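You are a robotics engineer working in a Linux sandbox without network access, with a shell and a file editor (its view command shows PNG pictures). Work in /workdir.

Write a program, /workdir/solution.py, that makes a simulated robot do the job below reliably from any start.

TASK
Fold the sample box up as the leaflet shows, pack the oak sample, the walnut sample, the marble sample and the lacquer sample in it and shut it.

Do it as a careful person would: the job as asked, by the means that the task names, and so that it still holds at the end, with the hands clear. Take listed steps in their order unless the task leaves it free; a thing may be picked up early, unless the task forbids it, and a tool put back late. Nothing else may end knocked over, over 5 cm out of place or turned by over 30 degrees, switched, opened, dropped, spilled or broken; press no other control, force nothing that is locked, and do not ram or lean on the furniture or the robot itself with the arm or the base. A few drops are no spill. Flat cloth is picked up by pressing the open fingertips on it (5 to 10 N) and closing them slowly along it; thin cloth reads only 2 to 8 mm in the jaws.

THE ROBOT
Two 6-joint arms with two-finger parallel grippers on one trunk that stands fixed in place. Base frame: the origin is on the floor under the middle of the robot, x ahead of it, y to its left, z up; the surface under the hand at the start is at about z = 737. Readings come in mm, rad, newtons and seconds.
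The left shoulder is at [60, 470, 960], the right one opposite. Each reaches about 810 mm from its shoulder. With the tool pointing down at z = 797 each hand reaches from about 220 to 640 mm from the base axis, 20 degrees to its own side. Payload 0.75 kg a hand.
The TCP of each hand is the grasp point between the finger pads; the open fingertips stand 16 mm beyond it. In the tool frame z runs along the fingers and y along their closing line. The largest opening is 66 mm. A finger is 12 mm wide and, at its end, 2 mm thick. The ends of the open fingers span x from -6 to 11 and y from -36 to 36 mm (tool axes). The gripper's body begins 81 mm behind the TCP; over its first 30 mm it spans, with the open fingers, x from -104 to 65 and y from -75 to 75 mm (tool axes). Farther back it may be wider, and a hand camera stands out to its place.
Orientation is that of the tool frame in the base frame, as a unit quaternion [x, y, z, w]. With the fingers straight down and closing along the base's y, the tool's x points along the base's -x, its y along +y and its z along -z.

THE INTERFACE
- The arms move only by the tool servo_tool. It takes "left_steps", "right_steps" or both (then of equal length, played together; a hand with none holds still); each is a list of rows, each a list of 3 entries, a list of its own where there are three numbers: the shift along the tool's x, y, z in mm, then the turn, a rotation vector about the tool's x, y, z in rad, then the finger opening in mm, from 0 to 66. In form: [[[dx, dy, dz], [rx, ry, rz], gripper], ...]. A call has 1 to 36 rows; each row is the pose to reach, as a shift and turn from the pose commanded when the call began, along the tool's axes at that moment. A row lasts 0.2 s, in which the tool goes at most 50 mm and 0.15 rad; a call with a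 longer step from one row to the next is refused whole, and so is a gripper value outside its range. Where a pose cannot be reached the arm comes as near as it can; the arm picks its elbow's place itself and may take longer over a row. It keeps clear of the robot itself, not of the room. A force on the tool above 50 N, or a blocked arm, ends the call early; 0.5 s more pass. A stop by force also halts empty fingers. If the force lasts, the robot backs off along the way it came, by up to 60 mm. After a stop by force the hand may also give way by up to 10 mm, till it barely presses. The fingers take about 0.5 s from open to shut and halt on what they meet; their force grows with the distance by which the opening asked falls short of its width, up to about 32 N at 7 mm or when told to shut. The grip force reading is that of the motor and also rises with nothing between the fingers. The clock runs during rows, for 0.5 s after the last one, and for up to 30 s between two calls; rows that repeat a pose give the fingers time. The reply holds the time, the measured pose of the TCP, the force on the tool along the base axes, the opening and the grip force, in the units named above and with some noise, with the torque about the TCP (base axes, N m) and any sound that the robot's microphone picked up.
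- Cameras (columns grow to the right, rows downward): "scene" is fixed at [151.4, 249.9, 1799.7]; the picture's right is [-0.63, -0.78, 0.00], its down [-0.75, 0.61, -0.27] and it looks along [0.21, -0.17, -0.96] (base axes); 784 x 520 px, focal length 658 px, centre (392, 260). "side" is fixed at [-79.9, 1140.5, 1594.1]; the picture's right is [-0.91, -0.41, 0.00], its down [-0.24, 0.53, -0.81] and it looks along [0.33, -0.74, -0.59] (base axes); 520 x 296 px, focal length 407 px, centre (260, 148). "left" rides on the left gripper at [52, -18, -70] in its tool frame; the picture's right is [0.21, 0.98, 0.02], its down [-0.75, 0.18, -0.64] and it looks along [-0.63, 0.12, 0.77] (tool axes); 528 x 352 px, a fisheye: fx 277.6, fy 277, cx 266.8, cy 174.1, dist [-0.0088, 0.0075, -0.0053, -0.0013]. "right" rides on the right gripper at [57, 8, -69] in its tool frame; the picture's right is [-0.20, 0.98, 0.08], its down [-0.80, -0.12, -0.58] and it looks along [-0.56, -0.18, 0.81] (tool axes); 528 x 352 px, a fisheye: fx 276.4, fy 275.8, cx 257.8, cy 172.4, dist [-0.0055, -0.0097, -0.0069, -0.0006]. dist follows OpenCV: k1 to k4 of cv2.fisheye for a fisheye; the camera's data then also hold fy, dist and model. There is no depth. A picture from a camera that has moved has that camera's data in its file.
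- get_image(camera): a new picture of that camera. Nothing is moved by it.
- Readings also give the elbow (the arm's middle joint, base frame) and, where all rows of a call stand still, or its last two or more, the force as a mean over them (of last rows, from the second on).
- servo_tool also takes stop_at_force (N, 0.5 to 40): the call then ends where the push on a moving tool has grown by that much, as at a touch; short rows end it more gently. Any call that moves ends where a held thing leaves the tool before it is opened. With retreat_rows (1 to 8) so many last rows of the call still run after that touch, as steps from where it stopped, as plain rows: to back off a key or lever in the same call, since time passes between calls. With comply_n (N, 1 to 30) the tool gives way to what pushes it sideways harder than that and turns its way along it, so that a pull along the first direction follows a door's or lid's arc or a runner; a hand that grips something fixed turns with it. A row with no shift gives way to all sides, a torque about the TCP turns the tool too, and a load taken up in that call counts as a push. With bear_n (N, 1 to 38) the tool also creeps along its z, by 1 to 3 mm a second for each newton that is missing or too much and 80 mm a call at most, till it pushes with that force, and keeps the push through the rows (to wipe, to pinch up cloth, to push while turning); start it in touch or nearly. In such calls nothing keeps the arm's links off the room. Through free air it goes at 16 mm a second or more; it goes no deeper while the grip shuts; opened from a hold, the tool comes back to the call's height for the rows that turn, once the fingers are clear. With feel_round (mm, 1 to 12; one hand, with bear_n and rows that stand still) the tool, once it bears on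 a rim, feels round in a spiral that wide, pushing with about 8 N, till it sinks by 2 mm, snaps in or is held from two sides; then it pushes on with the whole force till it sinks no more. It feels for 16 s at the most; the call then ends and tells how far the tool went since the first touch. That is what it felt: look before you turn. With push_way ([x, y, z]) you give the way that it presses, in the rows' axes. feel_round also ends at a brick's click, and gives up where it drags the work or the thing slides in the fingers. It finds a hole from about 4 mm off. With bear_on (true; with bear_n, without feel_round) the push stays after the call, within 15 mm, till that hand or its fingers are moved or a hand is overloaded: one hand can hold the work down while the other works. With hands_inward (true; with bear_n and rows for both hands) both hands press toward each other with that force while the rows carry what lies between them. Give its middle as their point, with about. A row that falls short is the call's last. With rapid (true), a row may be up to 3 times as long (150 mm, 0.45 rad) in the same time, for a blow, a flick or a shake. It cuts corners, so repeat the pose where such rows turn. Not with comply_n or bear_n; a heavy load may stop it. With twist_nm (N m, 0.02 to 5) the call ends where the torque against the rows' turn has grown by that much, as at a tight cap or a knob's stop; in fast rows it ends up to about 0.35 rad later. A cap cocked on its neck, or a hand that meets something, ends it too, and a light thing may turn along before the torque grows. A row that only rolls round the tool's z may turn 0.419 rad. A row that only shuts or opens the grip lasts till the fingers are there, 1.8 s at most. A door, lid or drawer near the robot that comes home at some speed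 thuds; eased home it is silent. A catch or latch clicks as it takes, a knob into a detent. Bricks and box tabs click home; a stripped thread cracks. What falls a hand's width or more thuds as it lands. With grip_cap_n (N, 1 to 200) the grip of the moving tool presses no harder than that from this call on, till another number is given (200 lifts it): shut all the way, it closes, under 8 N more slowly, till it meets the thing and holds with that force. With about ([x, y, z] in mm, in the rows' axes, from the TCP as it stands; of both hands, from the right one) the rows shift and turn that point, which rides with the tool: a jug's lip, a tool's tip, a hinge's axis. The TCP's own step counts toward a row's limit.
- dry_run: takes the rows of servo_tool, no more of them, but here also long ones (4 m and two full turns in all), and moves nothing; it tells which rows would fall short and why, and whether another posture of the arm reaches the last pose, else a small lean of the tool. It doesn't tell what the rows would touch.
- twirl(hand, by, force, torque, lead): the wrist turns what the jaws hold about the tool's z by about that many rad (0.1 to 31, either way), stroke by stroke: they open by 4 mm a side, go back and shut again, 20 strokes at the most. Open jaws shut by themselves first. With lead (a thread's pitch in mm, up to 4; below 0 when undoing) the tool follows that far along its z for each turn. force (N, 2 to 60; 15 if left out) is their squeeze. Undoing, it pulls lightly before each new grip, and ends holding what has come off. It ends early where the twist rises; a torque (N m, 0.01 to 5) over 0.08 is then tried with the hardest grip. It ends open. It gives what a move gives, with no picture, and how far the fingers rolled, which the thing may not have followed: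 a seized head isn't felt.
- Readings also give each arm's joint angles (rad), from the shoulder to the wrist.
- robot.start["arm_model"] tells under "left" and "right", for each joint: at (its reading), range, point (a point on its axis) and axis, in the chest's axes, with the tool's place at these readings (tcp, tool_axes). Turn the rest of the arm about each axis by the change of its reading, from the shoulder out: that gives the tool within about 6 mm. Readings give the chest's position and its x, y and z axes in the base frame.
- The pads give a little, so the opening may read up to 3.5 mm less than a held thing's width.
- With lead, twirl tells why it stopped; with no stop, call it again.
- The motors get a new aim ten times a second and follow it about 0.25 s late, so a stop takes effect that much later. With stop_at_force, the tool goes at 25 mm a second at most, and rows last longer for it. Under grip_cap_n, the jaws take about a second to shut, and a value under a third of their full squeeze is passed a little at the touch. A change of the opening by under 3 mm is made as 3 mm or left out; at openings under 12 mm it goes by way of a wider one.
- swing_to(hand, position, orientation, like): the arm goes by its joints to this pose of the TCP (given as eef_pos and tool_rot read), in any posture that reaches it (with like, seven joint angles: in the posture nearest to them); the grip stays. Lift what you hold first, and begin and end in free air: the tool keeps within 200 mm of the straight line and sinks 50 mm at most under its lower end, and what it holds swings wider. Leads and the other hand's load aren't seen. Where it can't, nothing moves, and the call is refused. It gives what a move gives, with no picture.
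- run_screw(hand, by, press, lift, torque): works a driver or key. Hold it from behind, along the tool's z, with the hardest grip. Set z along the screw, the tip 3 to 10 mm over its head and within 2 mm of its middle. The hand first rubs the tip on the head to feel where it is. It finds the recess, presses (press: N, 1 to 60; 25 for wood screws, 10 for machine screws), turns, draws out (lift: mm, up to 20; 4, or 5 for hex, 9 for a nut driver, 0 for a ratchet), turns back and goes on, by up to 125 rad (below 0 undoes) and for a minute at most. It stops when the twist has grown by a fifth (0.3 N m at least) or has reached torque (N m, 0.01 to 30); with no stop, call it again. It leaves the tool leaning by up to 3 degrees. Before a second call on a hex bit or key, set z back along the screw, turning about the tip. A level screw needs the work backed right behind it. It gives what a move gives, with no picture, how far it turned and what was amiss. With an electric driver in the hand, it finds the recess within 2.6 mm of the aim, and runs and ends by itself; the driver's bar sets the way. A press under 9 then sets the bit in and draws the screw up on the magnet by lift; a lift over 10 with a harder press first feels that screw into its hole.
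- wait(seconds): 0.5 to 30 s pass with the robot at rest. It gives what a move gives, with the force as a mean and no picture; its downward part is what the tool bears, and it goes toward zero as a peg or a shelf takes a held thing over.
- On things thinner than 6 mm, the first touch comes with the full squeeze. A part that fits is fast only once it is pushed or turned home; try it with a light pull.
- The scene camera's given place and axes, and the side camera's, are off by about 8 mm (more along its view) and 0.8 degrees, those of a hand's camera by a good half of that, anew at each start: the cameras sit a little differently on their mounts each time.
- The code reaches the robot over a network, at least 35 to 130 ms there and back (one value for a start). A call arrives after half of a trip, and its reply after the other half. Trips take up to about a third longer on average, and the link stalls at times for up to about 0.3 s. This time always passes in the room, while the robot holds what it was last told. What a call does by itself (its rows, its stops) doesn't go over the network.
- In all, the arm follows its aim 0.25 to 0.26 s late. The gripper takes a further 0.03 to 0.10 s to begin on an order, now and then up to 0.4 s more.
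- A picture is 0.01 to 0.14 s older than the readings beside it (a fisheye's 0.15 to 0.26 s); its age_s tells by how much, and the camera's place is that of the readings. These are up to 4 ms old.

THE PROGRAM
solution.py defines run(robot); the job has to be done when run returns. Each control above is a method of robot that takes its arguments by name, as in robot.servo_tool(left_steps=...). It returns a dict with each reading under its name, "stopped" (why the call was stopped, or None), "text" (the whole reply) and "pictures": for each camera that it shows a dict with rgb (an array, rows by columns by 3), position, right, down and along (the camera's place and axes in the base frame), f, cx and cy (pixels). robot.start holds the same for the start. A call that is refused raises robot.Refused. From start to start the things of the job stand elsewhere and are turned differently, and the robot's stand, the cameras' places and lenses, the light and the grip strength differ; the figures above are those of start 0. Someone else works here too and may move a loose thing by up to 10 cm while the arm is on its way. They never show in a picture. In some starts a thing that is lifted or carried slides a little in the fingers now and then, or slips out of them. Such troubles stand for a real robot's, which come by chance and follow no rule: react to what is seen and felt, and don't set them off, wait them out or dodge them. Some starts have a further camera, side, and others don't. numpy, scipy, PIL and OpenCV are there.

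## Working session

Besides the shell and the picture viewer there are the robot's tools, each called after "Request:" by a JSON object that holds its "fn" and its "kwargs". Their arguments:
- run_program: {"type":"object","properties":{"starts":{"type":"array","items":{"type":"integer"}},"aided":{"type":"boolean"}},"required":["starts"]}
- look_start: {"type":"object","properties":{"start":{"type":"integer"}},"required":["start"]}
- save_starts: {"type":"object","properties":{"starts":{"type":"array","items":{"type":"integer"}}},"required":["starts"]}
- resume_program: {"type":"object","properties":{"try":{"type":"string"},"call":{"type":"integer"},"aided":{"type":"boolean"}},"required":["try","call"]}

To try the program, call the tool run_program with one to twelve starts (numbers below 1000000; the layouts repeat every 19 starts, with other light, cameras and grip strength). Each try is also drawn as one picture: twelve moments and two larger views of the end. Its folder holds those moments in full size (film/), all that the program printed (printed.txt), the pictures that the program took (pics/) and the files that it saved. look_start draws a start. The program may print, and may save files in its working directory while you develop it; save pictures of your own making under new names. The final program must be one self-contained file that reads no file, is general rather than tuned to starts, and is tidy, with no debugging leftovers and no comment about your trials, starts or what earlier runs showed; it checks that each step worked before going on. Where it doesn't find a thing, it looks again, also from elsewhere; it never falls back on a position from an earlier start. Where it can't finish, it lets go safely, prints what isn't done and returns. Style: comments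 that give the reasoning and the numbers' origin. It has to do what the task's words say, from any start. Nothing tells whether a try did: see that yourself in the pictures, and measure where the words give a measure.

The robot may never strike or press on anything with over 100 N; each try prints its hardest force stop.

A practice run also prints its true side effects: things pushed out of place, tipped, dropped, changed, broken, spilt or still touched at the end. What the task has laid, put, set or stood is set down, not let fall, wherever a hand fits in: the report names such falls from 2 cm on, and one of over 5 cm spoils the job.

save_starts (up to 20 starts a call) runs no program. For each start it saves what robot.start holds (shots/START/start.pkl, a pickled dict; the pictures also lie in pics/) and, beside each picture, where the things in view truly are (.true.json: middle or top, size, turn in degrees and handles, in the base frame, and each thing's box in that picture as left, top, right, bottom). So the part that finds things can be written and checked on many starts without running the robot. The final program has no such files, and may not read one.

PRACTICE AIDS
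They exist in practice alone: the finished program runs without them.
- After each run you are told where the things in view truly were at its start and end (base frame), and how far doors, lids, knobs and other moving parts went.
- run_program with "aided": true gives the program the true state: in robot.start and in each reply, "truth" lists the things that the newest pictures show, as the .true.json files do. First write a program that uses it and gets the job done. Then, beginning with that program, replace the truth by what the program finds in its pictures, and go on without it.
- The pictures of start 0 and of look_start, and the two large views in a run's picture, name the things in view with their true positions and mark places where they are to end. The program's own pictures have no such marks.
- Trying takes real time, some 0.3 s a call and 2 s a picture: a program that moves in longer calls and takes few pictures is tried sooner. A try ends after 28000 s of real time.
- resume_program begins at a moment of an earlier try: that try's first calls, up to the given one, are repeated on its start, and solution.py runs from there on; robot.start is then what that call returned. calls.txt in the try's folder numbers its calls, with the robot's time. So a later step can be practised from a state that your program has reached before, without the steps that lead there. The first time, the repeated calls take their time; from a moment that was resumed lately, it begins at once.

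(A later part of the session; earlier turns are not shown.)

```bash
        ways = rig.ways(arm, make, product((25, 45, 65), (0, 10, 20, 30, -10, -20, -30), FLIPS),
                        lambda y, lean, flip: 0.1 * y + 0.15 * abs(lean), sample_balls(bench.samples.values()))
        way = bench.held(f"fold the {side}", ways, [(-40, 2), (-60, 2), (-105, 2)], [0])
        bench.reach(way, UP * 60)
        bench.expect({side: 83, **{ear: blank.angle[ear] for ear in PANELS if PANELS[ear].parent == side}})
        inward = -level(outward + blank.yaw)
        arm.push = 2 * inward
        rig.move(arm, way.poses[1:7], step=5)
        arm.push = 3 * inward - 4 * UP
        rig.move(arm, way.poses[7:], step=5)
        rig.insist(arm)
        DEV.state(bench, "over", arm)  # DEV
        rig.wait(SET_TIME)
        arm.push = np.zeros(3)
        rig.move(arm, way.poses[-2:5:-1] + [shifted(way.poses[6], -18 * inward)], step=8, touching=True)
        bench.leave(arm, UP * 35)
        bench.look(arm, 0)
    check(bench, side, 77, 100)


def fold_ear(bench, ear):
    """Leaflet, step 3: jaws that do not quite grip turn an ear in about its crease."""
    blank, rig = bench.blank, bench.rig
    side = PANELS[ear].parent
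    back = PANELS[ear].outward > 0
    # A back ear that is short of square jams the back wall; the front wall pushes its own in.
    arm, rest, least = (rig.left, 93, 87) if back else (rig.right, 86, 76)
    edge = (level(PANELS[side].outward) * 137.5 + level(PANELS[ear].outward) * 118)[:2]
    over = overbend(bench, ear, rest)

    def make(lean, flip):
        def at(angle, lead, width, pulled=0):
            def pinch(angles):
                return blank.folded(angles).pinch(ear, edge, PANELS[side].outward, 0, flip, width)

            top = pinch({ear: angle, side: blank.angle[side] - pulled}).p
            R = tipped(bearing(arm.shoulder - top), lean) @ pinch({ear: angle + lead, side: 90}).R
            return Pose(top + 13 * R[:, 2], R, width)

        # The side is pulled out a little, or the ear would catch on the flat wall's edge.
        start = blank.angle[ear]
        first = [at(angle, lead, 9, 7) for angle, lead in ((-3, 0), (0, 18), (25, 18)) if start < 20]
        return [at(start, 0, 36), at(start, 0, 9), *first,
                *[at(angle, 18, 9) for angle in np.linspace(max(start, 40), over, 7)],
                at(125, 18, 9), at(108, 12, 9), at(rest, 0, 9), at(rest, 0, 25)]

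    if blank.angle[ear] < least:
        ways = rig.ways(arm, make, product((0, 8, 15, 22, 30), FLIPS), lambda lean, flip: 0.7 * lean)
        spots = [(-40, 2), (-60, 2), (-105, 2)] if back else [(40, 2), (65, 2), (110, 2), (150, 2)]
        way = bench.held(f"fold the {ear}", ways, spots, [edge[1]])
        bench.reach(way, UP * 40)
        bench.expect({ear: rest})
        rig.move(arm, way.poses[1:2], dwell=3, grip_cap_n=200)
        rig.move(arm, way.poses[2:-4], step=6, touching=True)
        rig.insist(arm)
        DEV.state(bench, "over", arm)  # DEV
        rig.wait(SET_TIME)
        rig.move(arm, way.poses[-4:], step=8, dwell=2, touching=True)
        bench.leave(arm, UP * 40)
        bench.look(arm, edge[1] * 0.7)
    check(bench, ear, least, 110)


def front_strip(wall, curl, along, off):
    """Point in the box frame, `along` the inner wall and `off` its outer face.

    `wall` is the front wall's angle and `curl` the sum of the two creases at its top,
    of which the outer one yields first.
    """
    top = np.interp(curl, [0, 28, 108, 180], [0, 14, 95, 90])
    out, z = (48.1 * cos_sin(wall) + 6.9 * cos_sin(wall + top) + along * cos_sin(wall + curl)
              + off * cos_sin(wall + curl - 90))
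    return vec(0, -86.5 - out, CARD / 2 + z)


def straddle(blank, rear, front, lean, flip):
    """The pose with one fingertip on each of two points in the box's middle plane."""
    tilt = bearing((front - rear)[1:] * [-1, 1])
    return blank.touch(rear, -90, lean, tilt, flip, norm(front - rear), -1)


def fold_front(bench):
    """Leaflet, steps 4 and 5: raise the front wall, roll it over the ears and lock it.

    The back of one finger pushes the strip up and over. Then the other finger backs
    the wall, and the jaws close the inner wall on it.
    """
    blank, rig, arm = bench.blank, bench.rig, bench.rig.right
    creases = ("front wall", "wall top", "inner wall")
    if sum(blank.angle[panel] for panel in creases) < 14:
        pry(bench, arm, "inner wall", 46.5, 12, (0,))
        check(bench, "inner wall", 14, 100)

    def make(lean, flip):
        rising = [blank.touch(front_strip(wall, curl, along, 3), -90, lean, tilt, flip, width, -1)
                  for wall, curl, along, tilt, width in (
                      (0, 8, 54, -40, 0), (0, 15, 37, -40, 0), (15, 22, 37, -40, 20), (30, 22, 37, -38, 50),
                      (45, 22, 37, -36, 62), (60, 25, 37, -36, 62), (75, 30, 37, -36, 62),
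                      (90, 45, 37, -36, 62), (92, 70, 37, -36, 62), (92, 95, 37, -36, 62))]
        closing = [straddle(blank, front_strip(92, curl, 37, 1.5) + (0, -1, 3), vec(0, -88, 16), lean, flip)
                   for curl in range(105, 181, 15)]
        return rising + closing + [rocked(closing[-1], 20)]

    def rocked(pose, angle):
        top, R = blank.to_base((0, -88, 49)), tipped(blank.yaw + 90, angle)
        return Pose(top + R @ (pose.p - top), R @ pose.R, 0)

    ways = rig.ways(arm, make, product((0, 10, -10, 20, -20, 30, -30), FLIPS), lambda lean, flip: 0.6 * abs(lean),
                    sample_balls(bench.samples.values()))
    # The holder has let go by the time of the last four poses.
    ways = [way._replace(balls=way.balls[:len(way.balls) * 13 // 17]) for way in ways]
    way = bench.held("fold the front wall", ways, [(40, 2), (65, 2), (110, 2)], [-110])
    bench.reach(way, UP * 50 - level(blank.yaw + 90) * 15)
    bench.expect(dict.fromkeys(creases, 90))
    rig.clicks = 0
    rig.move(arm, way.poses[1:8], step=6, touching=True, grip_cap_n=200)
    DEV.state(bench, "up", arm)  # DEV
    arm.push = 2 * level(blank.yaw + 90) - 6 * UP
    rig.move(arm, way.poses[8:12], step=5)
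    DEV.state(bench, "curl", arm)  # DEV
    bench.rest(bench.holder)
    rig.move(arm, way.poses[12:-1], step=5)
    rig.move(arm, [opened(arm.goal, 0)], dwell=3)
    DEV.state(bench, "pinch", arm)  # DEV
    # Rocking the pinched wall inward brings its tabs down into their slots.
    pinched, arm.push = arm.pose, -14 * UP
    for angle in (8, 12, 16, 20, 24, 28):
        if rig.clicks < 2:
            rig.move(arm, [rocked(pinched, angle)], turn=0.05, dwell=1)
            DEV.state(bench, f"rock {angle}", arm)  # DEV
    arm.push = np.zeros(3)
    rig.move(arm, [opened(arm.goal, 30), opened(pinched, 30)], dwell=2, touching=True)
    bench.leave(arm, UP * 65)
    if rig.clicks:
        bench.blank.angle.update({panel: 90 for panel in PANELS if "side" in panel or "front ear" in panel})
    bench.look(arm, -60)
    if not rig.clicks:
        raise Setback("the front wall's tabs did not click home")
    check(bench, "front wall", 80, 100)


def lid_slope(blank):
    """The lid's angle with the table: 0 when flat, 180 when shut."""
    return blank.angle["back wall"] + blank.angle["lid"]


def lid_point(blank, along, panel="lid"):
    """The point of the box frame on the outside of lid or flap, `along` from its crease."""
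    R, shift = blank.frames()[panel]
    return blank.to_box(R @ vec(0, PANELS[panel].crease + along, 0) + shift)


def look_at_lid(blank):
    return lid_point(blank, 110)[1:]


BOX_HOLDS = [(0, 2), (-25, 2), WALL_TOP]


def raise_back_wall(bench):
    """Leaflet, step 6: lift the lid by its flap; the back wall's crease, being farthest, yields."""
    blank, rig, arm = bench.blank, bench.rig, bench.rig.left
    if lid_slope(blank) + blank.angle["flap"] < 14:
        pry(bench, arm, "flap", 39.5, 8, (0, 30, -30))
        check(bench, "flap", 14, 100)

    def make(lean, flip):
        def at(wall, lid, slope, width=7):
            angles = {"back wall": wall, "lid": lid, "flap": slope - wall - lid}
            return blank.folded(angles).pinch("flap", (0, 316), 90, lean, flip, width)

        # The hand clears the table at 45 degrees and stays within reach up to 75.
        start = max(blank.angle["back wall"], 0)
        first = shifted(at(start, 0, 45, 34), UP * 2)
        return [shifted(first, level(blank.yaw + 90) * 25), first,
                *[at(start + (90 - start) * part, 6 * part, 45 + 30 * part) for part in np.linspace(0, 1, 10)],
                at(75, 3, 68), at(64, 0, 60), at(53, 0, 53), at(53, 0, 53, 50)]

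    if blank.angle["back wall"] < 35:
        ways = rig.ways(arm, make, product((0, 15, -15, 30, -30), FLIPS), lambda lean, flip: 0.3 * abs(lean))
        way = bench.held("raise the back wall", ways, BOX_HOLDS, [240])
        bench.reach(way, UP * 50)
        bench.expect({"back wall": 52, "lid": 0, "flap": 0})
        rig.move(arm, way.poses[1:3], step=6, dwell=3, touching=True, grip_cap_n=200)
        DEV.state(bench, "grip", arm)  # DEV
        rig.move(arm, way.poses[3:-4], step=12, touching=True)
        DEV.state(bench, "over", arm)  # DEV
        rig.wait(SET_TIME)
        rig.move(arm, way.poses[-4:], step=12, dwell=3, touching=True)
        bench.leave(arm, -45 * arm.goal.R[:, 2])
        bench.look(arm, *look_at_lid(blank))
    check(bench, "back wall", 35, 100)


def fold_in_jaws(bench, panel, point, rest, least, lid_to=None):
    """Leaflet, step 7: grip a wing or the flap of the raised lid and turn it with the hand.

    The lid would dodge a push, but not a twist. It may be led to the slope `lid_to`
    meanwhile, to keep the hand within reach.
    """
    blank, rig, arm = bench.blank, bench.rig, bench.rig.left
    over = overbend(bench, panel, rest)

    def make(lean, flip):
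        start, wall = blank.angle[panel], blank.angle["back wall"]
        low = wall if lid_to is None else min(wall, lid_to - blank.angle["lid"])

        def at(angle, wall, width=0):
            return blank.folded({panel: angle, "back wall": wall}).pinch(panel, point, 90, lean, flip, width)

        end = min(wall, low + 12)
        return [at(start, wall, 50),
                *[at(start + (over - start) * part, wall + (low - wall) * part) for part in np.linspace(0, 1, 9)],
                at((over + rest) / 2, low), at(rest, end), at(rest, end, 30)]

    if blank.angle[panel] < least:
        ways = rig.ways(arm, make, product((0, 15, -15, 30, -30), FLIPS), lambda lean, flip: 0.5 * abs(lean))
        way = bench.held(f"fold the {panel}", ways, BOX_HOLDS, look_at_lid(blank))
        bench.reach(way, -(360 - point[1]) * way.poses[0].R[:, 2])
        bench.expect({"back wall": blank.angle["back wall"], panel: rest})
        rig.move(arm, way.poses[1:2], dwell=4, touching=True, grip_cap_n=200)
        DEV.state(bench, "grip", arm)  # DEV
        rig.move(arm, way.poses[2:-3], step=8, touching=True)
        DEV.state(bench, "over", arm)  # DEV
        rig.wait(SET_TIME)
        rig.move(arm, way.poses[-3:], step=8, dwell=3, touching=True)
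        bench.leave(arm, -(360 - point[1]) * arm.goal.R[:, 2])
        bench.look(arm, *look_at_lid(blank))
    check(bench, panel, least, 100)


def shut_lid(bench):
    """Leaflet, step 8: bring the lid over, tuck the flap in and press the lid flush."""
    blank, rig = bench.blank, bench.rig
    if lid_slope(blank) < 100:
        swing_lid_over(bench)
    # The tuck pushes the box backward, so the left fingertips stand behind it as a stop.
    stops = rig.ways(rig.left, lambda lean, flip: [blank.touch(vec(0, y, z), 0, lean, 0, flip)
                                                   for y, z in ((112, 6), (97, 3), (97, 0))],
                     product((45, 55), FLIPS), lambda lean, flip: 0.1 * lean)
    way = rig.best(stops, "back the box")
    bench.reach(way, -90 * way.poses[0].R[:, 2])
    rig.move(rig.left, way.poses[1:2], step=5, touching=True)
    rig.left.push = -12 * UP
    rig.move(rig.left, way.poses[2:])
    DEV.state(bench, "stop", rig.left)  # DEV
    bench.release()
    bench.look(rig.right, -20, 90)
    tuck_flap(bench)
    bench.leave(rig.left, UP * 70 + level(blank.yaw + 90) * 40)
    bench.rest(rig.left)
    bench.look(rig.right, -40, 50)
    if not 176 < lid_slope(blank) < 186:
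        raise Setback("the lid is not flush")


def lid_at(blank, slope, flap=None):
    """The box with its lid at a slope; the back wall gives way first, up to upright."""
    wall = min(slope - 6, 90)
    return blank.folded({"back wall": wall, "lid": slope - wall, "flap": flap or blank.angle["flap"]})


def swing_lid_over(bench):
    """Two fingertips push the lid from behind till it stays leaning over the box."""
    blank, rig, arm = bench.blank, bench.rig, bench.rig.left

    def make(last_lean, flip):
        def at(slope):
            lean = np.interp(slope, [40, 150], [62, last_lean])
            return blank.touch(lid_point(lid_at(blank, slope), 125), 0, lean, 0, flip)

        return [*map(at, np.linspace(lid_slope(blank) - 9, 150, 12)), *map(at, (135, 120, 105, 90))]

    ways = rig.ways(arm, make, product((38, 48, 58), FLIPS))
    way = bench.held("swing the lid over", ways, [WALL_TOP], look_at_lid(blank))
    bench.reach(way, -70 * way.poses[0].R[:, 2])
    bench.expect({"back wall": 75, "lid": 36})
    rig.move(arm, way.poses[1:-4], step=12, touching=True)
    DEV.state(bench, "over", arm)  # DEV
    rig.wait(SET_TIME)
    rig.move(arm, way.poses[-4:], step=12, touching=True)
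    DEV.state(bench, "free", arm)  # DEV


def tuck_flap(bench):
    """One fingertip lowers the lid while the other bends the flap in behind the front wall.

    The flap has to be past 96 degrees to get in. It then springs back against the wall,
    which holds the lid shut.
    """
    blank, rig, arm = bench.blank, bench.rig, bench.rig.right

    def make(lean, flip):
        def on_lid(box, tilt):
            return blank.touch(lid_point(box, 140), -90, lean, tilt, flip, OPEN, -1)

        def on_both(slope, flap):
            box = lid_at(blank, slope, flap)
            return straddle(blank, lid_point(box, 140), lid_point(box, 23, "flap"), lean, flip)

        start = lid_slope(blank)
        clear = blank.folded({"lid": blank.angle["lid"] - 4})
        return [on_lid(clear, -10), *[on_lid(lid_at(blank, slope), -18) for slope in np.linspace(start, 158, 5)[1:]],
                on_both(158, 70), on_both(158, 95), on_both(158, 118), on_both(165, 118), on_both(171, 112),
                straddle(blank, vec(0, -53, 64), vec(0, -83, 56), lean, flip),
                straddle(blank, vec(0, -53, 51), vec(0, -83, 51), lean, flip)]

    way = rig.best(rig.ways(arm, make, product((0, 10, -10, 20, -20, 30, -30), FLIPS),
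                            lambda lean, flip: 0.4 * abs(lean)), "tuck the flap in")
    bench.reach(way, -45 * way.poses[0].R[:, 2])
    bench.expect({"back wall": 90, "lid": 90})
    rig.move(arm, way.poses[1:5], step=10, touching=True, grip_cap_n=200)
    DEV.state(bench, "low", arm)  # DEV
    arm.push = 5 * level(blank.yaw + 90) - 2 * UP
    rig.move(arm, way.poses[5:8], step=4, dwell=2)
    rig.insist(arm)
    DEV.state(bench, "bent", arm)  # DEV
    rig.move(arm, way.poses[8:10], step=4)
    DEV.state(bench, "in", arm)  # DEV
    arm.push = -4 * UP
    rig.move(arm, way.poses[10:], step=4)
    rig.insist(arm)
    DEV.state(bench, "flush", arm)  # DEV
    rig.wait(SET_TIME)
    blank.angle["flap"] = 90
    bench.leave(arm, UP * 50)
E
cat > src/f_pack.py <<'E'


# ---------------------------------------------------------------- making room and packing

# Where the box is worked on (x, y, yaw): first well within the left hand's reach, then
# within the right's. The hands reach about 590 mm from their shoulders at this height.
LEFT_PLACE, RIGHT_PLACE = (390, 70, 0), (392, -35, 0)


def take_stock(bench):
    """Find the blank, the table, the leaflet's stand and the samples."""
    for arm in bench.rig.arms:
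        bench.rest(arm)
    views = [bench.picture()] + [bench.view_from(arm, vec(330, 250 * arm.side, 1170),
                                                 vec(420, 150 * arm.side, TABLE_Z)) for arm in bench.rig.arms]
    for view in views:
        view.learn_colours(WORK_AREA.at_height(TABLE_Z))
    search_blank(views, bench.blank)
    # Views from different heights and rolls tell the joints' errors apart.
    views = bench.survey([(250, 330, 0), (70, 380, -80), (-100, 330, -130),
                          (-280, 380, 0), (-100, 300, 80), (70, 280, 130)])
    scene = bench.picture()
    if place_fixed_camera(scene, bench.blank):
        bench.scene_camera = scene.p, scene.R
        scene.develop()
        views.append(scene)
    bench.table = Table(views, bench.blank)
    bench.rig.obstacles = bench.table.obstacles
    found = spot_samples(views, bench.table, bench.blank, SAMPLE_AREA)
    bench.samples = name_samples(found, list(SAMPLE_COLOURS))
    for name in SAMPLE_COLOURS:
        if name not in bench.samples:
            search_sample(bench, name)


def search_sample(bench, name):
    """Look over the whole table for a sample, with more cameras each time."""
    views = []
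    for arm, y in ((None, 0), (bench.rig.right, -300), (bench.rig.right, -50),
                   (bench.rig.left, 100), (bench.rig.left, 400)):
        for idle in bench.rig.arms:
            if idle is not arm:
                bench.rest(idle)
        views.append(bench.view_from(arm, vec(430, y, 1130), vec(430, y, TABLE_Z)) if arm else bench.picture())
        found = name_samples(spot_samples(views, bench.table, bench.blank, SAMPLE_AREA),
                             [other for other in SAMPLE_COLOURS if other not in bench.packed])
        if name in found:
            bench.samples.update(found)
            return
    raise Setback(f"the {name} sample was not found")


def respot(bench, name, view):
    """Update a sample from a close view; tells how far it lay from where it was thought."""
    old = bench.samples[name].p
    found = spot_samples([view], bench.table, bench.blank, Grid(old[:2] - 75, old[:2] + 76, 1.5))
    found = [sample for sample in found if norm(sample.p - old) < 35]
    if name not in name_samples(found[:1], list(bench.samples)):
        DEV.log("respot failed", name, found)  # DEV
        return np.inf
    bench.samples[name] = found[0]
    DEV.sample(name, found[0], old)  # DEV
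    return norm(found[0].p - old)


def sight_sample(bench, name):
    """See exactly where a sample lies now, since it may have been moved."""
    for _ in range(2):
        place = bench.samples[name].p
        arm = min(bench.rig.arms, key=lambda arm: norm(arm.shoulder - place))
        bench.release()
        bench.rest(bench.rig.other(arm))
        if respot(bench, name, bench.view_from(arm, place + UP * 230, place)) < np.inf:
            return
        search_sample(bench, name)
    raise Setback(f"the {name} sample was not recognised from close by")


def slide(bench, purpose, start, goal, spots, widths, force, avoid):
    """Slide a thing on the table under two fingertips, whose pads grip better than it."""
    def make(spot, closing, lean, flip, width):
        poses = [start.slid(goal, part).touch(vec(*spot), closing, lean, 0, flip, width)
                 for part in np.linspace(0, 1, 5)]
        return [shifted(poses[0], UP * 10)] + poses

    options = list(product(spots, (0, 45, 90, 135), (0, 20, -20, 35, -35, 48, -48), FLIPS, widths))
    way = bench.alone(purpose, [way for arm in bench.rig.arms for way in bench.rig.ways(
        arm, make, options, lambda spot, closing, lean, flip, width: (
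            2 * spots.index(spot) + 0.2 * abs(lean) - 0.1 * width), avoid)])
    bench.reach(way, UP * 60)
    way.arm.push = -force * UP
    bench.rig.move(way.arm, way.poses[1:2], dwell=1)
    bench.rig.move(way.arm, way.poses[2:], step=7, turn=0.04)
    bench.leave(way.arm, UP * 70)
    return way.arm


def working_place(bench, wanted):
    """The blank as near to a wanted place as the table and the leaflet's stand allow."""
    table, z = bench.table, bench.blank.place[2]
    flat = Blank((0, 0, 0), 0).rim()[0]
    # Where the fingertips will press, and the floor's corners, need the table under them.
    borne = mirrored([(15, -200), (91, -87), (150, 30), (150, 60), (15, 345)])
    borne = np.column_stack([borne, np.zeros(len(borne))])
    changes = sorted(product(range(-40, 81, 8), range(-24, 161, 8), range(-12, 45, 4)),
                     key=lambda change: norm(vec(*change) * [1.3, 1, 2.5]))
    for change in changes:
        x, y, yaw = np.add(wanted, change)
        blank = Blank((x, y, z), yaw)
        if (table.read(table.inside, blank.to_base(borne)).min() >= 8
                and table.read(table.from_stand, blank.to_base(flat)).min() >= 25):
            return blank
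    raise GiveUp("the table has no room for the blank within reach of both hands")


def slide_box(bench, wanted):
    blank, goal = bench.blank, working_place(bench, wanted)
    DEV.log("goal", goal.place, goal.yaw)  # DEV
    for _ in range(4):
        if norm(goal.place - blank.place) < 14 and abs(wrap(goal.yaw - blank.yaw)) < 4:
            return
        clear_samples(bench, [blank, goal, working_place(bench, RIGHT_PLACE)])
        arm = slide(bench, "slide the box", blank, goal, [(0, y, 2) for y in (50, 10, 110, 160)],
                    (OPEN,), 12, bench.things())
        blank.place, blank.yaw = blank.slid(goal, 1).place, blank.slid(goal, 0.9).yaw
        bench.look(arm, 70)
    raise Setback("the box does not follow the fingertips")


def clear_samples(bench, places):
    """Put aside the samples that lie where the blank will pass or the hands will work."""
    grid = WORK_AREA
    swept = sum(filled(grid.uv(start.slid(goal, part).rim()[0]), grid.shape)
                for start, goal in zip(places, places[1:]) for part in np.linspace(0, 1, 12))
    # The hand that rolls the front wall up starts low in front of it.
    front = places[-1].to_base([(x, y, 0) for x, y in mirrored([(30, -300), (45, -180)])])
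    cv2.fillConvexPoly(swept, grid.uv(front).astype(np.int32), 1)
    free = grid.cell * ndimage.distance_transform_edt(swept == 0)
    for name in sorted(bench.samples, key=lambda name: bench.samples[name].p[1]):
        if bench.table.read(free, sample_balls([bench.samples[name]])).min() < 26:
            sight_sample(bench, name)
            bring(bench, name, lambda: spare_places(bench, name, free))


def spare_places(bench, name, free):
    """Places to put a sample down, the handiest first; `free` maps the room there is."""
    table, sample = bench.table, bench.samples[name]
    others = sample_balls([other for other in bench.samples.values() if other is not sample])
    places = []
    for p in WORK_AREA.at_height(table.z)[::2, ::2][((free > 42) & (table.inside > 36)
                                                     & (table.from_stand > 65))[::2, ::2]]:
        to_shoulder = min((arm.shoulder - p for arm in bench.rig.arms), key=norm)[:2]
        if p[0] > PLATFORM_X + 60 and 250 < norm(to_shoulder) < 660:
            # Lengthwise toward the shoulder, a leaning hand can take it from farther off.
            place = sample._replace(p=p, yaw=bearing(to_shoulder) + 90)
            jaws = np.column_stack([sample_points(place, [(-36, 0, 5), (36, 0, 5)]), (12, 12)])
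            room = min(gap(np.vstack([sample_balls([place]), jaws]), others),
                       table.read(free, sample_balls([place])).min() - 24)
            if room > 8:
                places.append((0.1 * norm(p - sample.p) + 0.5 * max(norm(to_shoulder) - 560, 0)
                               - min(room, 16), place))
    return [place for _, place in sorted(places, key=lambda entry: entry[0])[:120:4]]


def carry_ways(bench, name, goal):
    """Ways to take a sample by its long sides and to put it down at `goal`."""
    start, walls = bench.samples[name], bench.blank.balls()
    others = [other for other in (*bench.samples.values(), *bench.packed.values()) if other is not start]
    parts = np.linspace(0, 1, int(norm(goal.p - start.p) / 30) + 4)
    places = start.p + np.outer(parts, goal.p - start.p)
    # It is carried low, just over the other samples, and higher only to clear the walls.
    near_wall = cdist(places[:, :2], walls[:, :2]).min(axis=1, initial=np.inf) < 80
    places[:, 2] = start.p[2] + np.where(near_wall, 62, 30)
    if gap(np.column_stack([places + UP * 42, np.full(len(places), 45)]), walls) < 0:
        return []

    def make(lean, flip, half_turns):
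        def at(p, part, width):
            yaw = start.yaw + part * (wrap(2 * (goal.yaw - start.yaw)) / 2 + 180 * half_turns)
            return Blank(p, yaw).touch(UP * 4, 0, lean, 0, flip, width)

        return [at(start.p + UP * 35, 0, OPEN), at(start.p, 0, OPEN),
                *[at(p, part, start.size[0]) for p, part in zip(places, parts)], at(goal.p, 1, start.size[0] + 6)]

    return [way for arm in bench.rig.arms for way in bench.rig.ways(
        arm, make, product((0, 12, -12, 24, -24, 36, -36), FLIPS, (0, 1, -1)),
        lambda lean, flip, half_turns: 0.25 * abs(lean) + 2 * abs(half_turns),
        np.vstack([walls, sample_balls(others)]) - [0, 0, 0, 4])]


def carry(bench, name, goal, ways):
    rig = bench.rig
    way = bench.alone(f"carry the {name} sample", ways)
    arm = way.arm
    bench.reach(way, UP * 30)
    if respot(bench, name, bench.picture(arm)) > 15:
        raise Setback(f"the {name} sample has moved")
    ways = [other for other in carry_ways(bench, name, goal)
            if other.arm is arm and abs(other.q - way.q).max() < 0.5]
    _, down, *carried, put = rig.best(ways, f"take the {name} sample").poses
    rig.move(arm, [shifted(down, UP * 22)], step=15)
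    rig.settle(arm)
    rig.move(arm, [down], step=8)
    rig.settle(arm)
    rig.move(arm, [opened(down, 0)], dwell=4, touching=True, grip_cap_n=200)
    DEV.state(bench, "gripped", arm)  # DEV
    width = arm.width
    if not 38 < width < 56:
        raise Setback(f"the {name} sample was not gripped")
    for stretch in (carried[:1], carried[1:], [put]):
        rig.move(arm, [opened(pose, 0) for pose in stretch], step=12, touching=True)
        if arm.width < width - 10:
            raise Setback(f"the {name} sample slipped out of the fingers")
        if stretch[-1] is carried[-1]:
            rig.settle(arm)
    DEV.state(bench, "put", arm)  # DEV
    rig.move(arm, [opened(put, width + 10)], dwell=3, touching=True)
    bench.samples[name] = goal
    bench.leave(arm, UP * 65)
    DEV.sample(name, goal, goal.p)  # DEV


def bring(bench, name, goals):
    """Carry a sample to the first of `goals()` that a hand can; else draw it nearer first."""
    for _ in range(3):
        for goal in goals():
            ways = carry_ways(bench, name, goal)
            if ways:
                return carry(bench, name, goal, ways)
        draw_nearer(bench, name)
        sight_sample(bench, name)
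    raise Setback(f"no hand can carry the {name} sample")


def draw_nearer(bench, name):
    """Bring a sample that is hard to reach or to grip to a handier place."""
    grid, sample = WORK_AREA, bench.samples[name]
    free = grid.cell * ndimage.distance_transform_edt(filled(grid.uv(bench.blank.rim()[0]), grid.shape) == 0)
    others = sample_balls([other for other in bench.samples.values() if other is not sample])
    for goal in spare_places(bench, name, free):
        ways = carry_ways(bench, name, goal)
        if ways:
            return carry(bench, name, goal, ways)
        track_balls = sample_balls([sample._replace(p=p) for p in np.linspace(sample.p, goal.p, 8)[1:]])
        if gap(track_balls, others) > 0 and bench.table.read(free, track_balls).min() > 18:
            slide(bench, f"draw the {name} sample nearer", Blank(sample.p, sample.yaw), Blank(goal.p, sample.yaw),
                  [(0, 0, SAMPLE_SIZE[2])], (24,), 7, np.vstack([bench.blank.balls(), others]))
            bench.samples[name] = sample._replace(p=goal.p)
            return None
    raise Setback(f"there is no handier place for the {name} sample")


def pack(bench, name):
    """Put a sample on the box's floor, clear of where the flap and the wings come down."""
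    blank = bench.blank
    sight_sample(bench, name)

    def slots():
        places = [blank.to_base((x, y, CARD)) for y in (42, -28) for x in (36, -36)]
        return [bench.samples[name]._replace(p=p, yaw=blank.yaw) for p in places
                if all(norm(p - other.p) > 50 for other in bench.packed.values())]

    bring(bench, name, slots)
    bench.packed[name] = bench.samples.pop(name)
E
cat > src/g_run.py <<'E'


# ---------------------------------------------------------------- the job

def refine_calibration(bench):
    """Add close views of the blank where the hands will work on it."""
    bench.survey([(-130, 220, 0), (0, 300, 70), (200, 230, -60)])


STEPS = [
    ("find the blank and the samples", take_stock),
    ("slide the blank within reach", slide_box, LEFT_PLACE),
    ("calibrate the hands", refine_calibration),
    *[(f"fold the {side}", fold_side, side) for side in ("right side", "left side")],
    *[(f"fold the {ear}", fold_ear, ear) for ear in ("right back ear", "left back ear")],
    ("slide the box to the right hand", slide_box, RIGHT_PLACE),
    *[(f"fold the {ear}", fold_ear, ear) for ear in ("right front ear", "left front ear")],
    ("fold and lock the front wall", fold_front),
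    ("raise the back wall", raise_back_wall),
    ("fold the right wing", fold_in_jaws, "right wing", (116, 262), 85, 76),
    ("fold the left wing", fold_in_jaws, "left wing", (-116, 262), 85, 76),
    ("fold the flap", fold_in_jaws, "flap", (0, 318), 68, 55, 25),
    *[(f"pack the {name} sample", pack, name) for name in SAMPLE_COLOURS],
    ("shut the box", shut_lid),
]


def run(robot):
    bench = Bench(robot)
    bench = DEV.begin(bench)  # DEV
    for index, (what, step, *arguments) in enumerate(STEPS):
        if DEV.step(bench, index, what): continue  # DEV
        try:
            step(bench, *arguments)
        except Setback as setback:
            DEV.log("SETBACK", setback)  # DEV
            print(what, setback)
            return
    for arm in bench.rig.arms:
        bench.rest(arm)
E
python3 - <<'E'
p='/workdir/src/b_vision.py'; s=open(p).read()
s=s.replace('''    return fit(sightings, apply, vec(*arm_spread * 2, 8, *[30, 30, 6] * len(blanks)), searches)
''','''    goals = [arm.goal_q - arm.offset for arm in rig.arms]
    result = fit(sightings, apply, vec(*arm_spread * 2, 8, *[30, 30, 6] * len(blanks)), searches)
    for arm, goal in zip(rig.arms, goals):
        arm.goal_q = goal + arm.offset
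        arm.goal = Pose(*arm.forward(arm.goal_q), arm.goal.width)
    return result
''')
s+='''

def track(views, blank, unsure):
    """Fit the blank's place and folds to the views; tells whether they match."""
    place, yaw, angles = blank.place.copy(), blank.yaw, dict(blank.angle)
    bent = [name for name in PANELS if angles[name]]

    def apply(x):
        blank.place, blank.yaw = place + x[:3], yaw + x[3]
        blank.angle.update({name: angles[name] + change for name, change in zip(bent, x[4:])})

    matched, sought, _ = fit([(view, blank) for view in views], apply,
                             vec(10, 10, 0.3, 3, *[0.3] * len(bent)), (24, 12, 6, 3))
    DEV.match = matched, sought  # DEV
    return matched > 0.3 * sought
'''
open(p,'w').write(s)
p='/workdir/src/c_table.py'; s=open(p).read()
s=s.replace("        self.bare = grid.at_height(self.z)[bare][None, ::7]\n","")
s=s.replace('''    @staticmethod
    def read(''','''    def bare(self, blank):
        """Points of the top that neither the blank nor the stand cover."""
        covered = filled(WORK_AREA.uv(blank.rim()[0]), WORK_AREA.shape)
        return WORK_AREA.at_height(self.z)[(self.inside > 5) & (self.from_stand > 10) & (covered == 0)][None]

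    @staticmethod
    def read(''')
s=s.replace("SAMPLE_SIZE = vec(47, 60, 18)\n","SAMPLE_SIZE = vec(47, 60, 18)\nSAMPLE_AREA = Grid((150, -540), (780, 700), 3)\n")
open(p,'w').write(s)
E
cat > src/z_dev.py <<'E'
import pickle, time, zlib, base64, traceback
def freeze(o,top=False):
    if isinstance(o,Arm) and not top: return ('@arm',o.name)
    if isinstance(o,Rig): return ('@rig',[freeze(a.__dict__) for a in o.arms],{k:v for k,v in o.__dict__.items() if k not in('robot','arms','left','right')})
    if isinstance(o,View): return ('@obj','View',freeze({k:v for k,v in o.__dict__.items() if k in 'arm rgb focal centre fisheye p R robot_balls reading width on_tool'.split()}))
    if isinstance(o,(Bench,Blank,Table)): return ('@obj',type(o).__name__,freeze({k:v for k,v in o.__dict__.items() if k!='sightings'}))
    if isinstance(o,Way): return None
    if hasattr(o,'_fields'): return ('@nt',type(o).__name__,[freeze(x) for x in o])
    if isinstance(o,dict): return {k:freeze(v) for k,v in o.items()}
    if isinstance(o,(list,tuple)): return type(o)(freeze(x) for x in o)
    if isinstance(o,np.ndarray): return o.astype(np.float16) if o.size>20000 and o.dtype==float else o.copy()
    return o
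def thaw(o,C):
    if isinstance(o,tuple) and o and isinstance(o[0],str) and o[0][:1]=='@':
        if o[0]=='@arm': return getattr(C['rig'],o[1])
        if o[0]=='@nt': return globals()[o[1]](*thaw(o[2],C))
        if o[0]=='@rig':
            r=C['rig']=Rig.__new__(Rig); r.__dict__.update(o[2]); r.robot=C.get('robot'); r.arms=[Arm.__new__(Arm) for _ in o[1]]; r.left,r.right=r.arms
            for a,d in zip(r.arms,o[1]): a.__dict__.update(thaw(d,C))
            return r
        k=globals()[o[1]]; x=k.__new__(k); x.__dict__.update(thaw(o[2],C))
        if k is Bench: x.sightings=[]
        return x
    if isinstance(o,dict): return {k:thaw(v,C) for k,v in o.items()}
    if isinstance(o,(list,tuple)): return type(o)(thaw(x,C) for x in o)
    if isinstance(o,np.ndarray) and o.dtype==np.float16: return o.astype(float)
    return o
def abbr(n): return dict(flap='FL',lid='L').get(n) or ''.join(w[0] for w in n.split()).upper()
class Dev:
    n=0; truth={}; f=None; t=0; STATE=None; first=0; last=99; cheat=False; k=0; match=None; quiet=('plan look','plan rest')
    def log(s,*a):
        if ' '.join(map(str,a[:2])) in s.quiet: return
        if s.f is None: s.f=open('log.txt','w')
        with np.printoptions(precision=1,suppress=True,linewidth=250): print(f'#{s.n}',*a,file=s.f,flush=True)
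    def reply(s,control,r):
        s.n+=1; s.t=r.get('t',s.t); s.take(r)
        for l in r['text'].split('\n'):
            if l and not l.startswith(('t:','left_','right_','chest','left joints','right joints','taken')): s.log('!!',control,l[:160])
    def take(s,r):
        s.fresh={t['name'].replace('sample box ','').replace('lid ',''):t for t in r.get('truth',[])}; s.truth=dict(s.truth,**s.fresh)
    def save(s,name,obj): open(name+'.pkz','wb').write(zlib.compress(pickle.dumps(obj),1))
    def begin(s,b):
        s.take(b.rig.robot.start)
        if s.STATE:
            st,s.first,s.n,s.truth=pickle.loads(zlib.decompress(base64.b64decode(s.STATE))); b=thaw(st,dict(robot=b.rig.robot))
        return b
    def step(s,b,i,what):
        if not s.first<=i<=s.last: return True
        s.save(f'state_{i}',(freeze(b),i,s.n,s.truth)); s.log('=====',i,what,f't={s.t:.0f}')
    def off(s,k):
        t=s.truth.get('sample box')
        if not t: return ''
        d=-k.to_box(vec(*t['centre'][:2],t['foot_top_z'][0]))
        return f"err {d[0]:.1f},{d[1]:.1f},{d[2]:.1f},{wrap(k.yaw-t['yaw']):.1f}"+(f" tilt{t['tilt']}" if t['tilt'] else '')
    def angles(s): return ' '.join(f"{abbr(n)}={s.fresh[n]['now']:.0f}" for n in PANELS if n in s.fresh and abs(s.fresh[n].get('now',0))>1.5)
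    def state(s,b,tag,a):
        B=rot_z(b.blank.yaw); f=lambda v:','.join(f'{x:.0f}' for x in v)
        s.log(' ',tag,f'lag {f((a.pose.p-a.goal.p)@B)} push {f(a.push@B)} w{a.width:.1f}',s.off(b.blank),s.angles())
    def sample(s,name,x,old):
        t=s.truth.get(name+' sample'); s.log('  sample',name,x.p[:2],'moved',round(norm(x.p-old)),round(float(x.score),2),*(['err',x.p[:2]-t['centre'][:2],round(wrap(2*(x.yaw-t['yaw']))/2)] if t else []))
    def before(s,b,views):
        s.save(f'look_{s.n:04d}',(freeze(b),freeze(views),s.truth,list(s.fresh)))
        if s.cheat:
            for n in PANELS:
                if 'now' in s.fresh.get(n,{}): b.blank.angle[n]=float(s.fresh[n]['now'])*(abs(s.fresh[n]['now'])>1)
            if 0<b.blank.angle['wall top']+b.blank.angle['inner wall']<50: b.blank.angle['inner wall']+=b.blank.angle['wall top']; b.blank.angle['wall top']=0
            b.unsure=[]
    def after(s,b,found):
        k=b.blank; T=lambda n:s.fresh.get(n,{}).get('now')
        s.log('  look',*s.match,'' if found else 'LOST',k.place[:2].round(),round(k.yaw),s.off(k),' '.join(f"{abbr(n)}={k.angle[n]:.0f}"+(f'({T(n):.0f})' if T(n) is not None and abs(T(n)-k.angle[n])>2.5 else '') for n in PANELS if abs(k.angle[n])>1.5 or abs(T(n) or 0)>2.5))
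DEV=Dev()
E
cat > dev/mk.py <<'E'
"""mk.py [final] [extra.py|code|state_N.pkz] : build solution.py from src/*.py"""
import sys,glob,re,base64,pickle,zlib
final='final' in sys.argv
src=''.join(open(f).read() for f in sorted(glob.glob('/workdir/src/[a-y]_*.py')))
if final: src=''.join(l for l in src.splitlines(True) if not l.rstrip().endswith('# DEV'))
else:
    src+=open('/workdir/src/z_dev.py').read()
    for a in sys.argv[1:]:
        if a.endswith('.pkz'): d=open(a,'rb').read(); src+=f'\nDEV.STATE={base64.b64encode(d)!r}\n'; print('resume at call',pickle.loads(zlib.decompress(d))[2])
        else: src+='\n'+(open(a).read() if a.endswith('.py') else a)+'\n'
open('/workdir/solution.py','w').write(src); compile(src,'solution.py','exec'); print(len(src.splitlines()),'lines')
E
cat > dev/kin.py <<'E'
"""kinematic dry run: kin.py [-v] state files or layouts"""
exec(open('/workdir/dev/load.py').read())
import io
def send(s,arm,rows,longest,options):
    arm.command=rows[-1][0]; arm.reading=arm.goal_q-arm.offset; arm.width=rows[-1][1] or 50; DEV.t+=.2*len(rows)+.7; DEV.n+=1; s.clicks=2
Rig.send=send; Rig.pin_command=lambda s,a:None; Rig.wait=lambda s,t:setattr(DEV,'t',DEV.t+t)
Bench.picture=lambda s,a=None:None; Bench.measure=lambda s,v:None; Bench.survey=lambda s,x:None; Dev.state=Dev.sample=Dev.save=lambda *a:None
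def respot(*a): return 0
def check_packed(*a): pass
def go(b,tag):
    DEV.f=io.StringIO(); DEV.n=DEV.t=0; t0=time.time(); res='ok'
    for i,(what,step,*args) in list(enumerate(STEPS))[1:]:
        DEV.step(b,i,what)
        try: step(b,*args)
        except (Setback,GiveUp) as e: res=f'FAIL {i} {what}: {e}'; break
        if what=='fold the flap': b.blank.angle['back wall']=38
    L=DEV.f.getvalue().splitlines(); print('##',tag,res,f't={DEV.t:.0f} n={DEV.n} cpu={time.time()-t0:.0f}')
    for l in L:
        if '-v' in sys.argv or re.search(PAT,l): print('  ',l)
PAT=([a[2:] for a in sys.argv if a[:2]=='-g']+['goal|tight|draw'])[0]
for a in sys.argv[1:]:
    if a[0]=='-': continue
    if a.isdigit():
        b=Bench(Fake(int(a))); b.table,b.blank,F=pickle.load(open('/workdir/tmp/tables.pkl','rb'))[int(a)]; b.samples=name_samples(F,list(SAMPLE_COLOURS)); b.rig.obstacles=b.table.obstacles; b.rig.table_z=b.table.z
        for arm in b.rig.arms: b.rest(arm)
    else: b=thaw(pickle.loads(zlib.decompress(open(a,'rb').read()))[0],{})
    go(b,a)
E
python3 tmp/t3.py >/dev/null; python3 dev/kin.py -v 14; python3 dev/kin.py 1 5 10 12 16
```

```text
## 14 ok t=1008 n=300 cpu=8
   #0 ===== 1 slide the blank within reach t=0
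   #0 goal [390.   70.  737.8] 0
   #1 plan carry the walnut sample right (-12, 1, 0) 33 33
   #3 plan take the walnut sample right (-12, 1, 0) 33 33
   #12 plan carry the lacquer sample right (0, 1, 0) 48 48
   #14 plan take the lacquer sample right (0, 1, 0) 48 48
   #23 plan carry the marble sample right (0, -1, 0) 26 26
   #25 plan take the marble sample right (0, -1, 0) 26 26
   #34 plan carry the oak sample right (0, 1, 0) 19 19
   #36 plan take the oak sample right (0, 1, 0) 19 19
   #45 plan slide the box left ((0, 50, 2), 90, 0, 1, 66.0) 48 48
   #52 ===== 2 calibrate the hands t=116
   #52 ===== 3 fold the right side t=116
   #52 plan lift the right side left (60, 0, 1) 26 26
   #62 plan fold the right side left (25, 20, 1) 32 32
   #62 held fold the right side (25, 20, 1) 32 ((-40, 2), 0, 40, 1, 66.0) 35 31 False
   #76 ===== 4 fold the left side t=194
   #78 plan lift the left side left (0, 0, -1) 10 10
   #88 plan fold the left side left (25, 0, -1) 3 3
   #88 held fold the left side (25, 0, -1) 3 ((-40, 2), 0, 50, 1, 66.0) 9 3 False
   #102 ===== 5 fold the right back ear t=280
   #102 plan fold the right back ear left (0, 1) 48 48
   #102 held fold the right back ear (0, 1) 48 ((-40, 2), 0, 50, 1, 66.0) 9 19 True
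   #110 ===== 6 fold the left back ear t=321
   #110 plan fold the left back ear left (0, 1) 42 42
   #110 held fold the left back ear (0, 1) 42 ((-40, 2), 0, 50, 1, 66.0) 9 19 True
   #118 ===== 7 slide the box to the right hand t=364
   #118 goal [392.  -35.  737.8] 0
   #120 plan slide the box left ((0, 50, 2), 90, 0, 1, 66.0) 26 26
   #127 ===== 8 fold the right front ear t=389
   #127 plan fold the right front ear right (0, -1) 48 48
   #127 held fold the right front ear (0, -1) 48 ((110, 2), 0, 15, 1, 66.0) 18 28 False
   #140 ===== 9 fold the left front ear t=442
   #140 plan fold the left front ear right (8, -1) 35 29
   #140 held fold the left front ear (8, -1) 35 ((110, 2), 0, 15, 1, 66.0) 18 27 True
   #148 ===== 10 fold and lock the front wall t=486
   #150 plan lift the inner wall right (0, 0, 1) 33 33
   #160 plan fold the front wall right (0, -1) 36 36
   #160 held fold the front wall (0, -1) 36 ((40, 2), 30, 28, 1, 24) 14 24 False
   #178 ===== 11 raise the back wall t=575
   #179 plan lift the flap left (0, 0, 1) 34 34
   #189 plan raise the back wall left (0, 1) 33 33
   #189 held raise the back wall (0, 1) 33 ((0, 2), 0, 0, 1, 66.0) 30 33 False
   #203 ===== 12 fold the right wing t=665
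   #203 plan fold the right wing left (0, 1) 47 47
   #203 held fold the right wing (0, 1) 47 ((0, 2), 0, 0, 1, 66.0) 30 40 True
   #211 ===== 13 fold the left wing t=706
   #211 plan fold the left wing left (0, 1) 47 47
   #211 held fold the left wing (0, 1) 47 ((0, 2), 0, 0, 1, 66.0) 30 40 True
   #219 ===== 14 fold the flap t=749
   #219 plan fold the flap left (0, 1) 37 35
   #219 held fold the flap (0, 1) 37 ((0, 2), 0, 0, 1, 66.0) 30 32 True
   #227 ===== 15 pack the oak sample t=784
   #230 plan carry the oak sample right (-12, -1, 0) 3 3
   #232 plan take the oak sample right (-12, -1, 0) 3 3
   #240 ===== 16 pack the walnut sample t=818
   #241 plan carry the walnut sample right (0, -1, 0) 3 3
   #243 plan take the walnut sample right (0, -1, 0) 3 3
   #251 ===== 17 pack the marble sample t=843
   #252 plan carry the marble sample right (0, -1, 0) 3 3
   #254 plan take the marble sample right (0, -1, 0) 3 3
   #262 ===== 18 pack the lacquer sample t=867
   #263 plan carry the lacquer sample right (0, -1, 0) 3 3
   #265 plan take the lacquer sample right (0, -1, 0) 3 3
   #273 ===== 19 shut the box t=890
   #273 plan swing the lid over left (58, -1) 47 -23
   #273 held swing the lid over (38, -1) 42 ((-83, 51), 0, 15, 1, 66.0) 22 27 False
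   #282 plan back the box left (45, -1) 20 20
   #289 plan tuck the flap in right (10, -1) 15 15
## 1 ok t=968 n=289 cpu=8
   #0 goal [390.   70.  737.6] 0
   #107 goal [392.  -35.  737.6] 0
## 5 FAIL 18 pack the lacquer sample: no hand can carry the lacquer sample t=1026 n=312 cpu=9
   #0 goal [390.   70.  745.4] 4
   #25 plan draw the oak sample nearer right ((0, 0, np.float64(18.0)), 135, -48, -1, 24) 20 20
   #133 goal [424.   21.  745.4] 4
## 10 FAIL 4 fold the left side: no hand reaches to fold the left side t=209 n=77 cpu=2
   #0 goal [382.   62.  737.5] 8
## 12 FAIL 1 slide the blank within reach: no hand can carry the lacquer sample t=154 n=75 cpu=3
   #0 goal [430.  102.  739.5] 12
   #25 plan draw the marble sample nearer left ((0, 0, np.float64(18.0)), 45, -20, 1, 24) 34 34
## 16 FAIL 17 pack the marble sample: no hand can carry the marble sample t=927 n=286 cpu=8
   #0 goal [390.   70.  733.7] 0
   #118 goal [392.  -35.  733.7] 0
```

```bash
cd /workdir && python3 dev/mk.py "DEV.cheat=True"
```

```text
1966 lines
```

Request:
{"fn": "run_program", "kwargs": {"starts": [14,1], "aided": true}}

```text
start 14: the program ran to its end; ended at 45 s after 23 calls; force stops 0; side effects: none; picture: runs/052_start14/film.png
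truly, at the start (base frame, mm): sample box middle [399.0, 244.0, 738.0], turned 7.0 degrees; oak sample middle [419.0, -22.0, 746.0], turned 65.0 degrees; sample box inside top [399.0, 246.0, 740.0], turned 7.0 degrees; walnut sample middle [294.0, -173.0, 746.0], turned -64.0 degrees; marble sample middle [284.0, -68.0, 746.0], turned 9.0 degrees; lacquer sample middle [429.0, -147.0, 746.0], turned 75.0 degrees; sample box front wall middle [413.0, 134.0, 738.0], turned to -0.0 degrees (shut 90.0, open 0.0); sample box wall top middle [417.0, 107.0, 738.0], turned to -0.0 degrees (shut 90.0, open 0.0); sample box left front ear middle [299.0, 118.0, 738.0], turned to -0.0 degrees (shut 90.0, open 0.0); sample box inner wall middle [420.0, 80.0, 738.0], turned to 0.0 degrees (shut 90.0, open 0.0); sample box left side middle [285.0, 229.0, 738.0], turned to 0.0 degrees (shut 90.0, open 0.0); sample box right front ear middle [528.0, 147.0, 738.0], turned to -0.0 degrees (shut 90.0, open 0.0); sample box right side middle [514.0, 259.0, 738.0], turned to 0.0 degrees (shut 90.0, open 0.0); sample box back wall middle [385.0, 354.0, 738.0], turned to -0.0 degrees (shut 90.0, open 0.0); sample box left back ear middle [271.0, 339.0, 738.0], turned to 0.0 degrees (shut 90.0, open 0.0); sample box right back ear middle [500.0, 368.0, 738.0], turned to 0.0 degrees (shut 90.0, open 0.0)
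truly, at the end (base frame, mm): sample box middle [399.0, 244.0, 738.0], turned 7.0 degrees; oak sample middle [419.0, -22.0, 746.0], turned 65.0 degrees; sample box inside top [399.0, 246.0, 740.0], turned 7.0 degrees; walnut sample middle [294.0, -173.0, 746.0], turned -64.0 degrees; marble sample middle [284.0, -68.0, 746.0], turned 9.0 degrees; lacquer sample middle [429.0, -147.0, 746.0], turned 75.0 degrees; sample box left back ear middle [271.0, 339.0, 738.0], turned to 0.0 degrees (shut 90.0, open 0.0); sample box left lid wing middle [267.0, 448.0, 738.0], turned to 0.0 degrees (shut 90.0, open 0.0); sample box back wall middle [385.0, 354.0, 738.0], turned to -0.0 degrees (shut 90.0, open 0.0); sample box lid middle [372.0, 459.0, 738.0], turned to 0.0 degrees (shut 90.0, open 0.0); sample box left side middle [285.0, 229.0, 738.0], turned to 0.0 degrees (shut 90.0, open 0.0); sample box lid flap middle [359.0, 559.0, 738.0], turned to 0.0 degrees (shut 90.0, open 0.0); sample box right lid wing middle [477.0, 475.0, 738.0], turned to 0.0 degrees (shut 90.0, open 0.0); sample box right back ear middle [500.0, 368.0, 738.0], turned to 0.0 degrees (shut 90.0, open 0.0); sample box right side middle [514.0, 259.0, 738.0], turned to 0.0 degrees (shut 90.0, open 0.0); sample box left front ear middle [299.0, 118.0, 738.0], turned to -0.0 degrees (shut 90.0, open 0.0)
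truly, parts that move: sample box front wall turns from 90 (shut) to 0 (open) degrees: -0 at the start, -0 to -0 on the way, -0 at the end; sample box wall top turns from 90 (shut) to 0 (open) degrees: -0 at the start, -0 to -0 on the way, -0 at the end; sample box left front ear turns from 90 (shut) to 0 (open) degrees: -0 at the start, -0 to -0 on the way, -0 at the end; sample box inner wall turns from 90 (shut) to 0 (open) degrees: 0 at the start, 0 to 0 on the way, 0 at the end; sample box left side turns from 90 (shut) to 0 (open) degrees: 0 at the start, 0 to 0 on the way, 0 at the end; sample box right front ear turns from 90 (shut) to 0 (open) degrees: -0 at the start, -0 to -0 on the way, -0 at the end; sample box right side turns from 90 (shut) to 0 (open) degrees: 0 at the start, 0 to 0 on the way, 0 at the end; sample box back wall turns from 90 (shut) to 0 (open) degrees: -0 at the start, -0 to -0 on the way, -0 at the end
find the blank and the samples no hand reaches to look

start 1: the program ran to its end; ended at 85 s after 44 calls; force stops 0; side effects: none; picture: runs/052_start1/film.png
truly, at the start (base frame, mm): sample box middle [373.0, 129.0, 738.0], turned -12.0 degrees; oak sample middle [449.0, -283.0, 745.0], turned 145.0 degrees; sample box inside top [373.0, 130.0, 740.0], turned -12.0 degrees; walnut sample middle [561.0, -149.0, 745.0], turned -105.0 degrees; marble sample middle [254.0, -151.0, 745.0], turned -112.0 degrees; lacquer sample middle [224.0, -258.0, 745.0], turned 69.0 degrees; sample box left front ear middle [237.0, 42.0, 738.0], turned to -0.0 degrees (shut 90.0, open 0.0); sample box front wall middle [350.0, 20.0, 738.0], turned to -0.0 degrees (shut 90.0, open 0.0); sample box left side middle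 [260.0, 152.0, 738.0], turned to 0.0 degrees (shut 90.0, open 0.0); sample box wall top middle [345.0, -7.0, 738.0], turned to -0.0 degrees (shut 90.0, open 0.0); sample box inner wall middle [339.0, -33.0, 738.0], turned to 0.0 degrees (shut 90.0, open 0.0); sample box right front ear middle [463.0, -5.0, 738.0], turned to -0.0 degrees (shut 90.0, open 0.0); sample box left back ear middle [282.0, 260.0, 738.0], turned to 0.0 degrees (shut 90.0, open 0.0); sample box back wall middle [395.0, 237.0, 738.0], turned to -0.0 degrees (shut 90.0, open 0.0); sample box right side middle [486.0, 105.0, 738.0], turned to 0.0 degrees (shut 90.0, open 0.0); sample box right back ear middle [508.0, 213.0, 738.0], turned to 0.0 degrees (shut 90.0, open 0.0)
truly, at the end (base frame, mm): sample box middle [373.0, 129.0, 738.0], turned -12.0 degrees; oak sample middle [449.0, -283.0, 745.0], turned 145.0 degrees; sample box inside top [373.0, 130.0, 740.0], turned -12.0 degrees; walnut sample middle [561.0, -149.0, 745.0], turned -105.0 degrees; marble sample middle [254.0, -151.0, 745.0], turned -112.0 degrees; lacquer sample middle [224.0, -258.0, 745.0], turned 69.0 degrees; sample box left lid wing middle [314.0, 365.0, 738.0], turned to 0.0 degrees (shut 90.0, open 0.0); sample box left back ear middle [282.0, 260.0, 738.0], turned to 0.0 degrees (shut 90.0, open 0.0); sample box lid middle [417.0, 340.0, 738.0], turned to 0.0 degrees (shut 90.0, open 0.0); sample box inner wall middle [339.0, -33.0, 738.0], turned to 0.0 degrees (shut 90.0, open 0.0); sample box lid flap middle [437.0, 439.0, 738.0], turned to 0.0 degrees (shut 90.0, open 0.0); sample box right front ear middle [463.0, -5.0, 738.0], turned to -0.0 degrees (shut 90.0, open 0.0); sample box back wall middle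 [395.0, 237.0, 738.0], turned to -0.0 degrees (shut 90.0, open 0.0); sample box wall top middle [345.0, -7.0, 738.0], turned to -0.0 degrees (shut 90.0, open 0.0); sample box front wall middle [350.0, 20.0, 738.0], turned to -0.0 degrees (shut 90.0, open 0.0); sample box left side middle [260.0, 152.0, 738.0], turned to 0.0 degrees (shut 90.0, open 0.0)
truly, parts that move: sample box left front ear turns from 90 (shut) to 0 (open) degrees: -0 at the start, -0 to -0 on the way, -0 at the end; sample box front wall turns from 90 (shut) to 0 (open) degrees: -0 at the start, -0 to -0 on the way, -0 at the end; sample box left side turns from 90 (shut) to 0 (open) degrees: 0 at the start, 0 to 0 on the way, 0 at the end; sample box wall top turns from 90 (shut) to 0 (open) degrees: -0 at the start, -0 to -0 on the way, -0 at the end; sample box inner wall turns from 90 (shut) to 0 (open) degrees: 0 at the start, 0 to 0 on the way, 0 at the end; sample box right front ear turns from 90 (shut) to 0 (open) degrees: -0 at the start, -0 to -0 on the way, -0 at the end; sample box left back ear turns from 90 (shut) to 0 (open) degrees: 0 at the start, 0 to 0 on the way, 0 at the end; sample box back wall turns from 90 (shut) to 0 (open) degrees: -0 at the start, -0 to -0 on the way, -0 at the end
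slide the blank within reach the oak sample has moved
```

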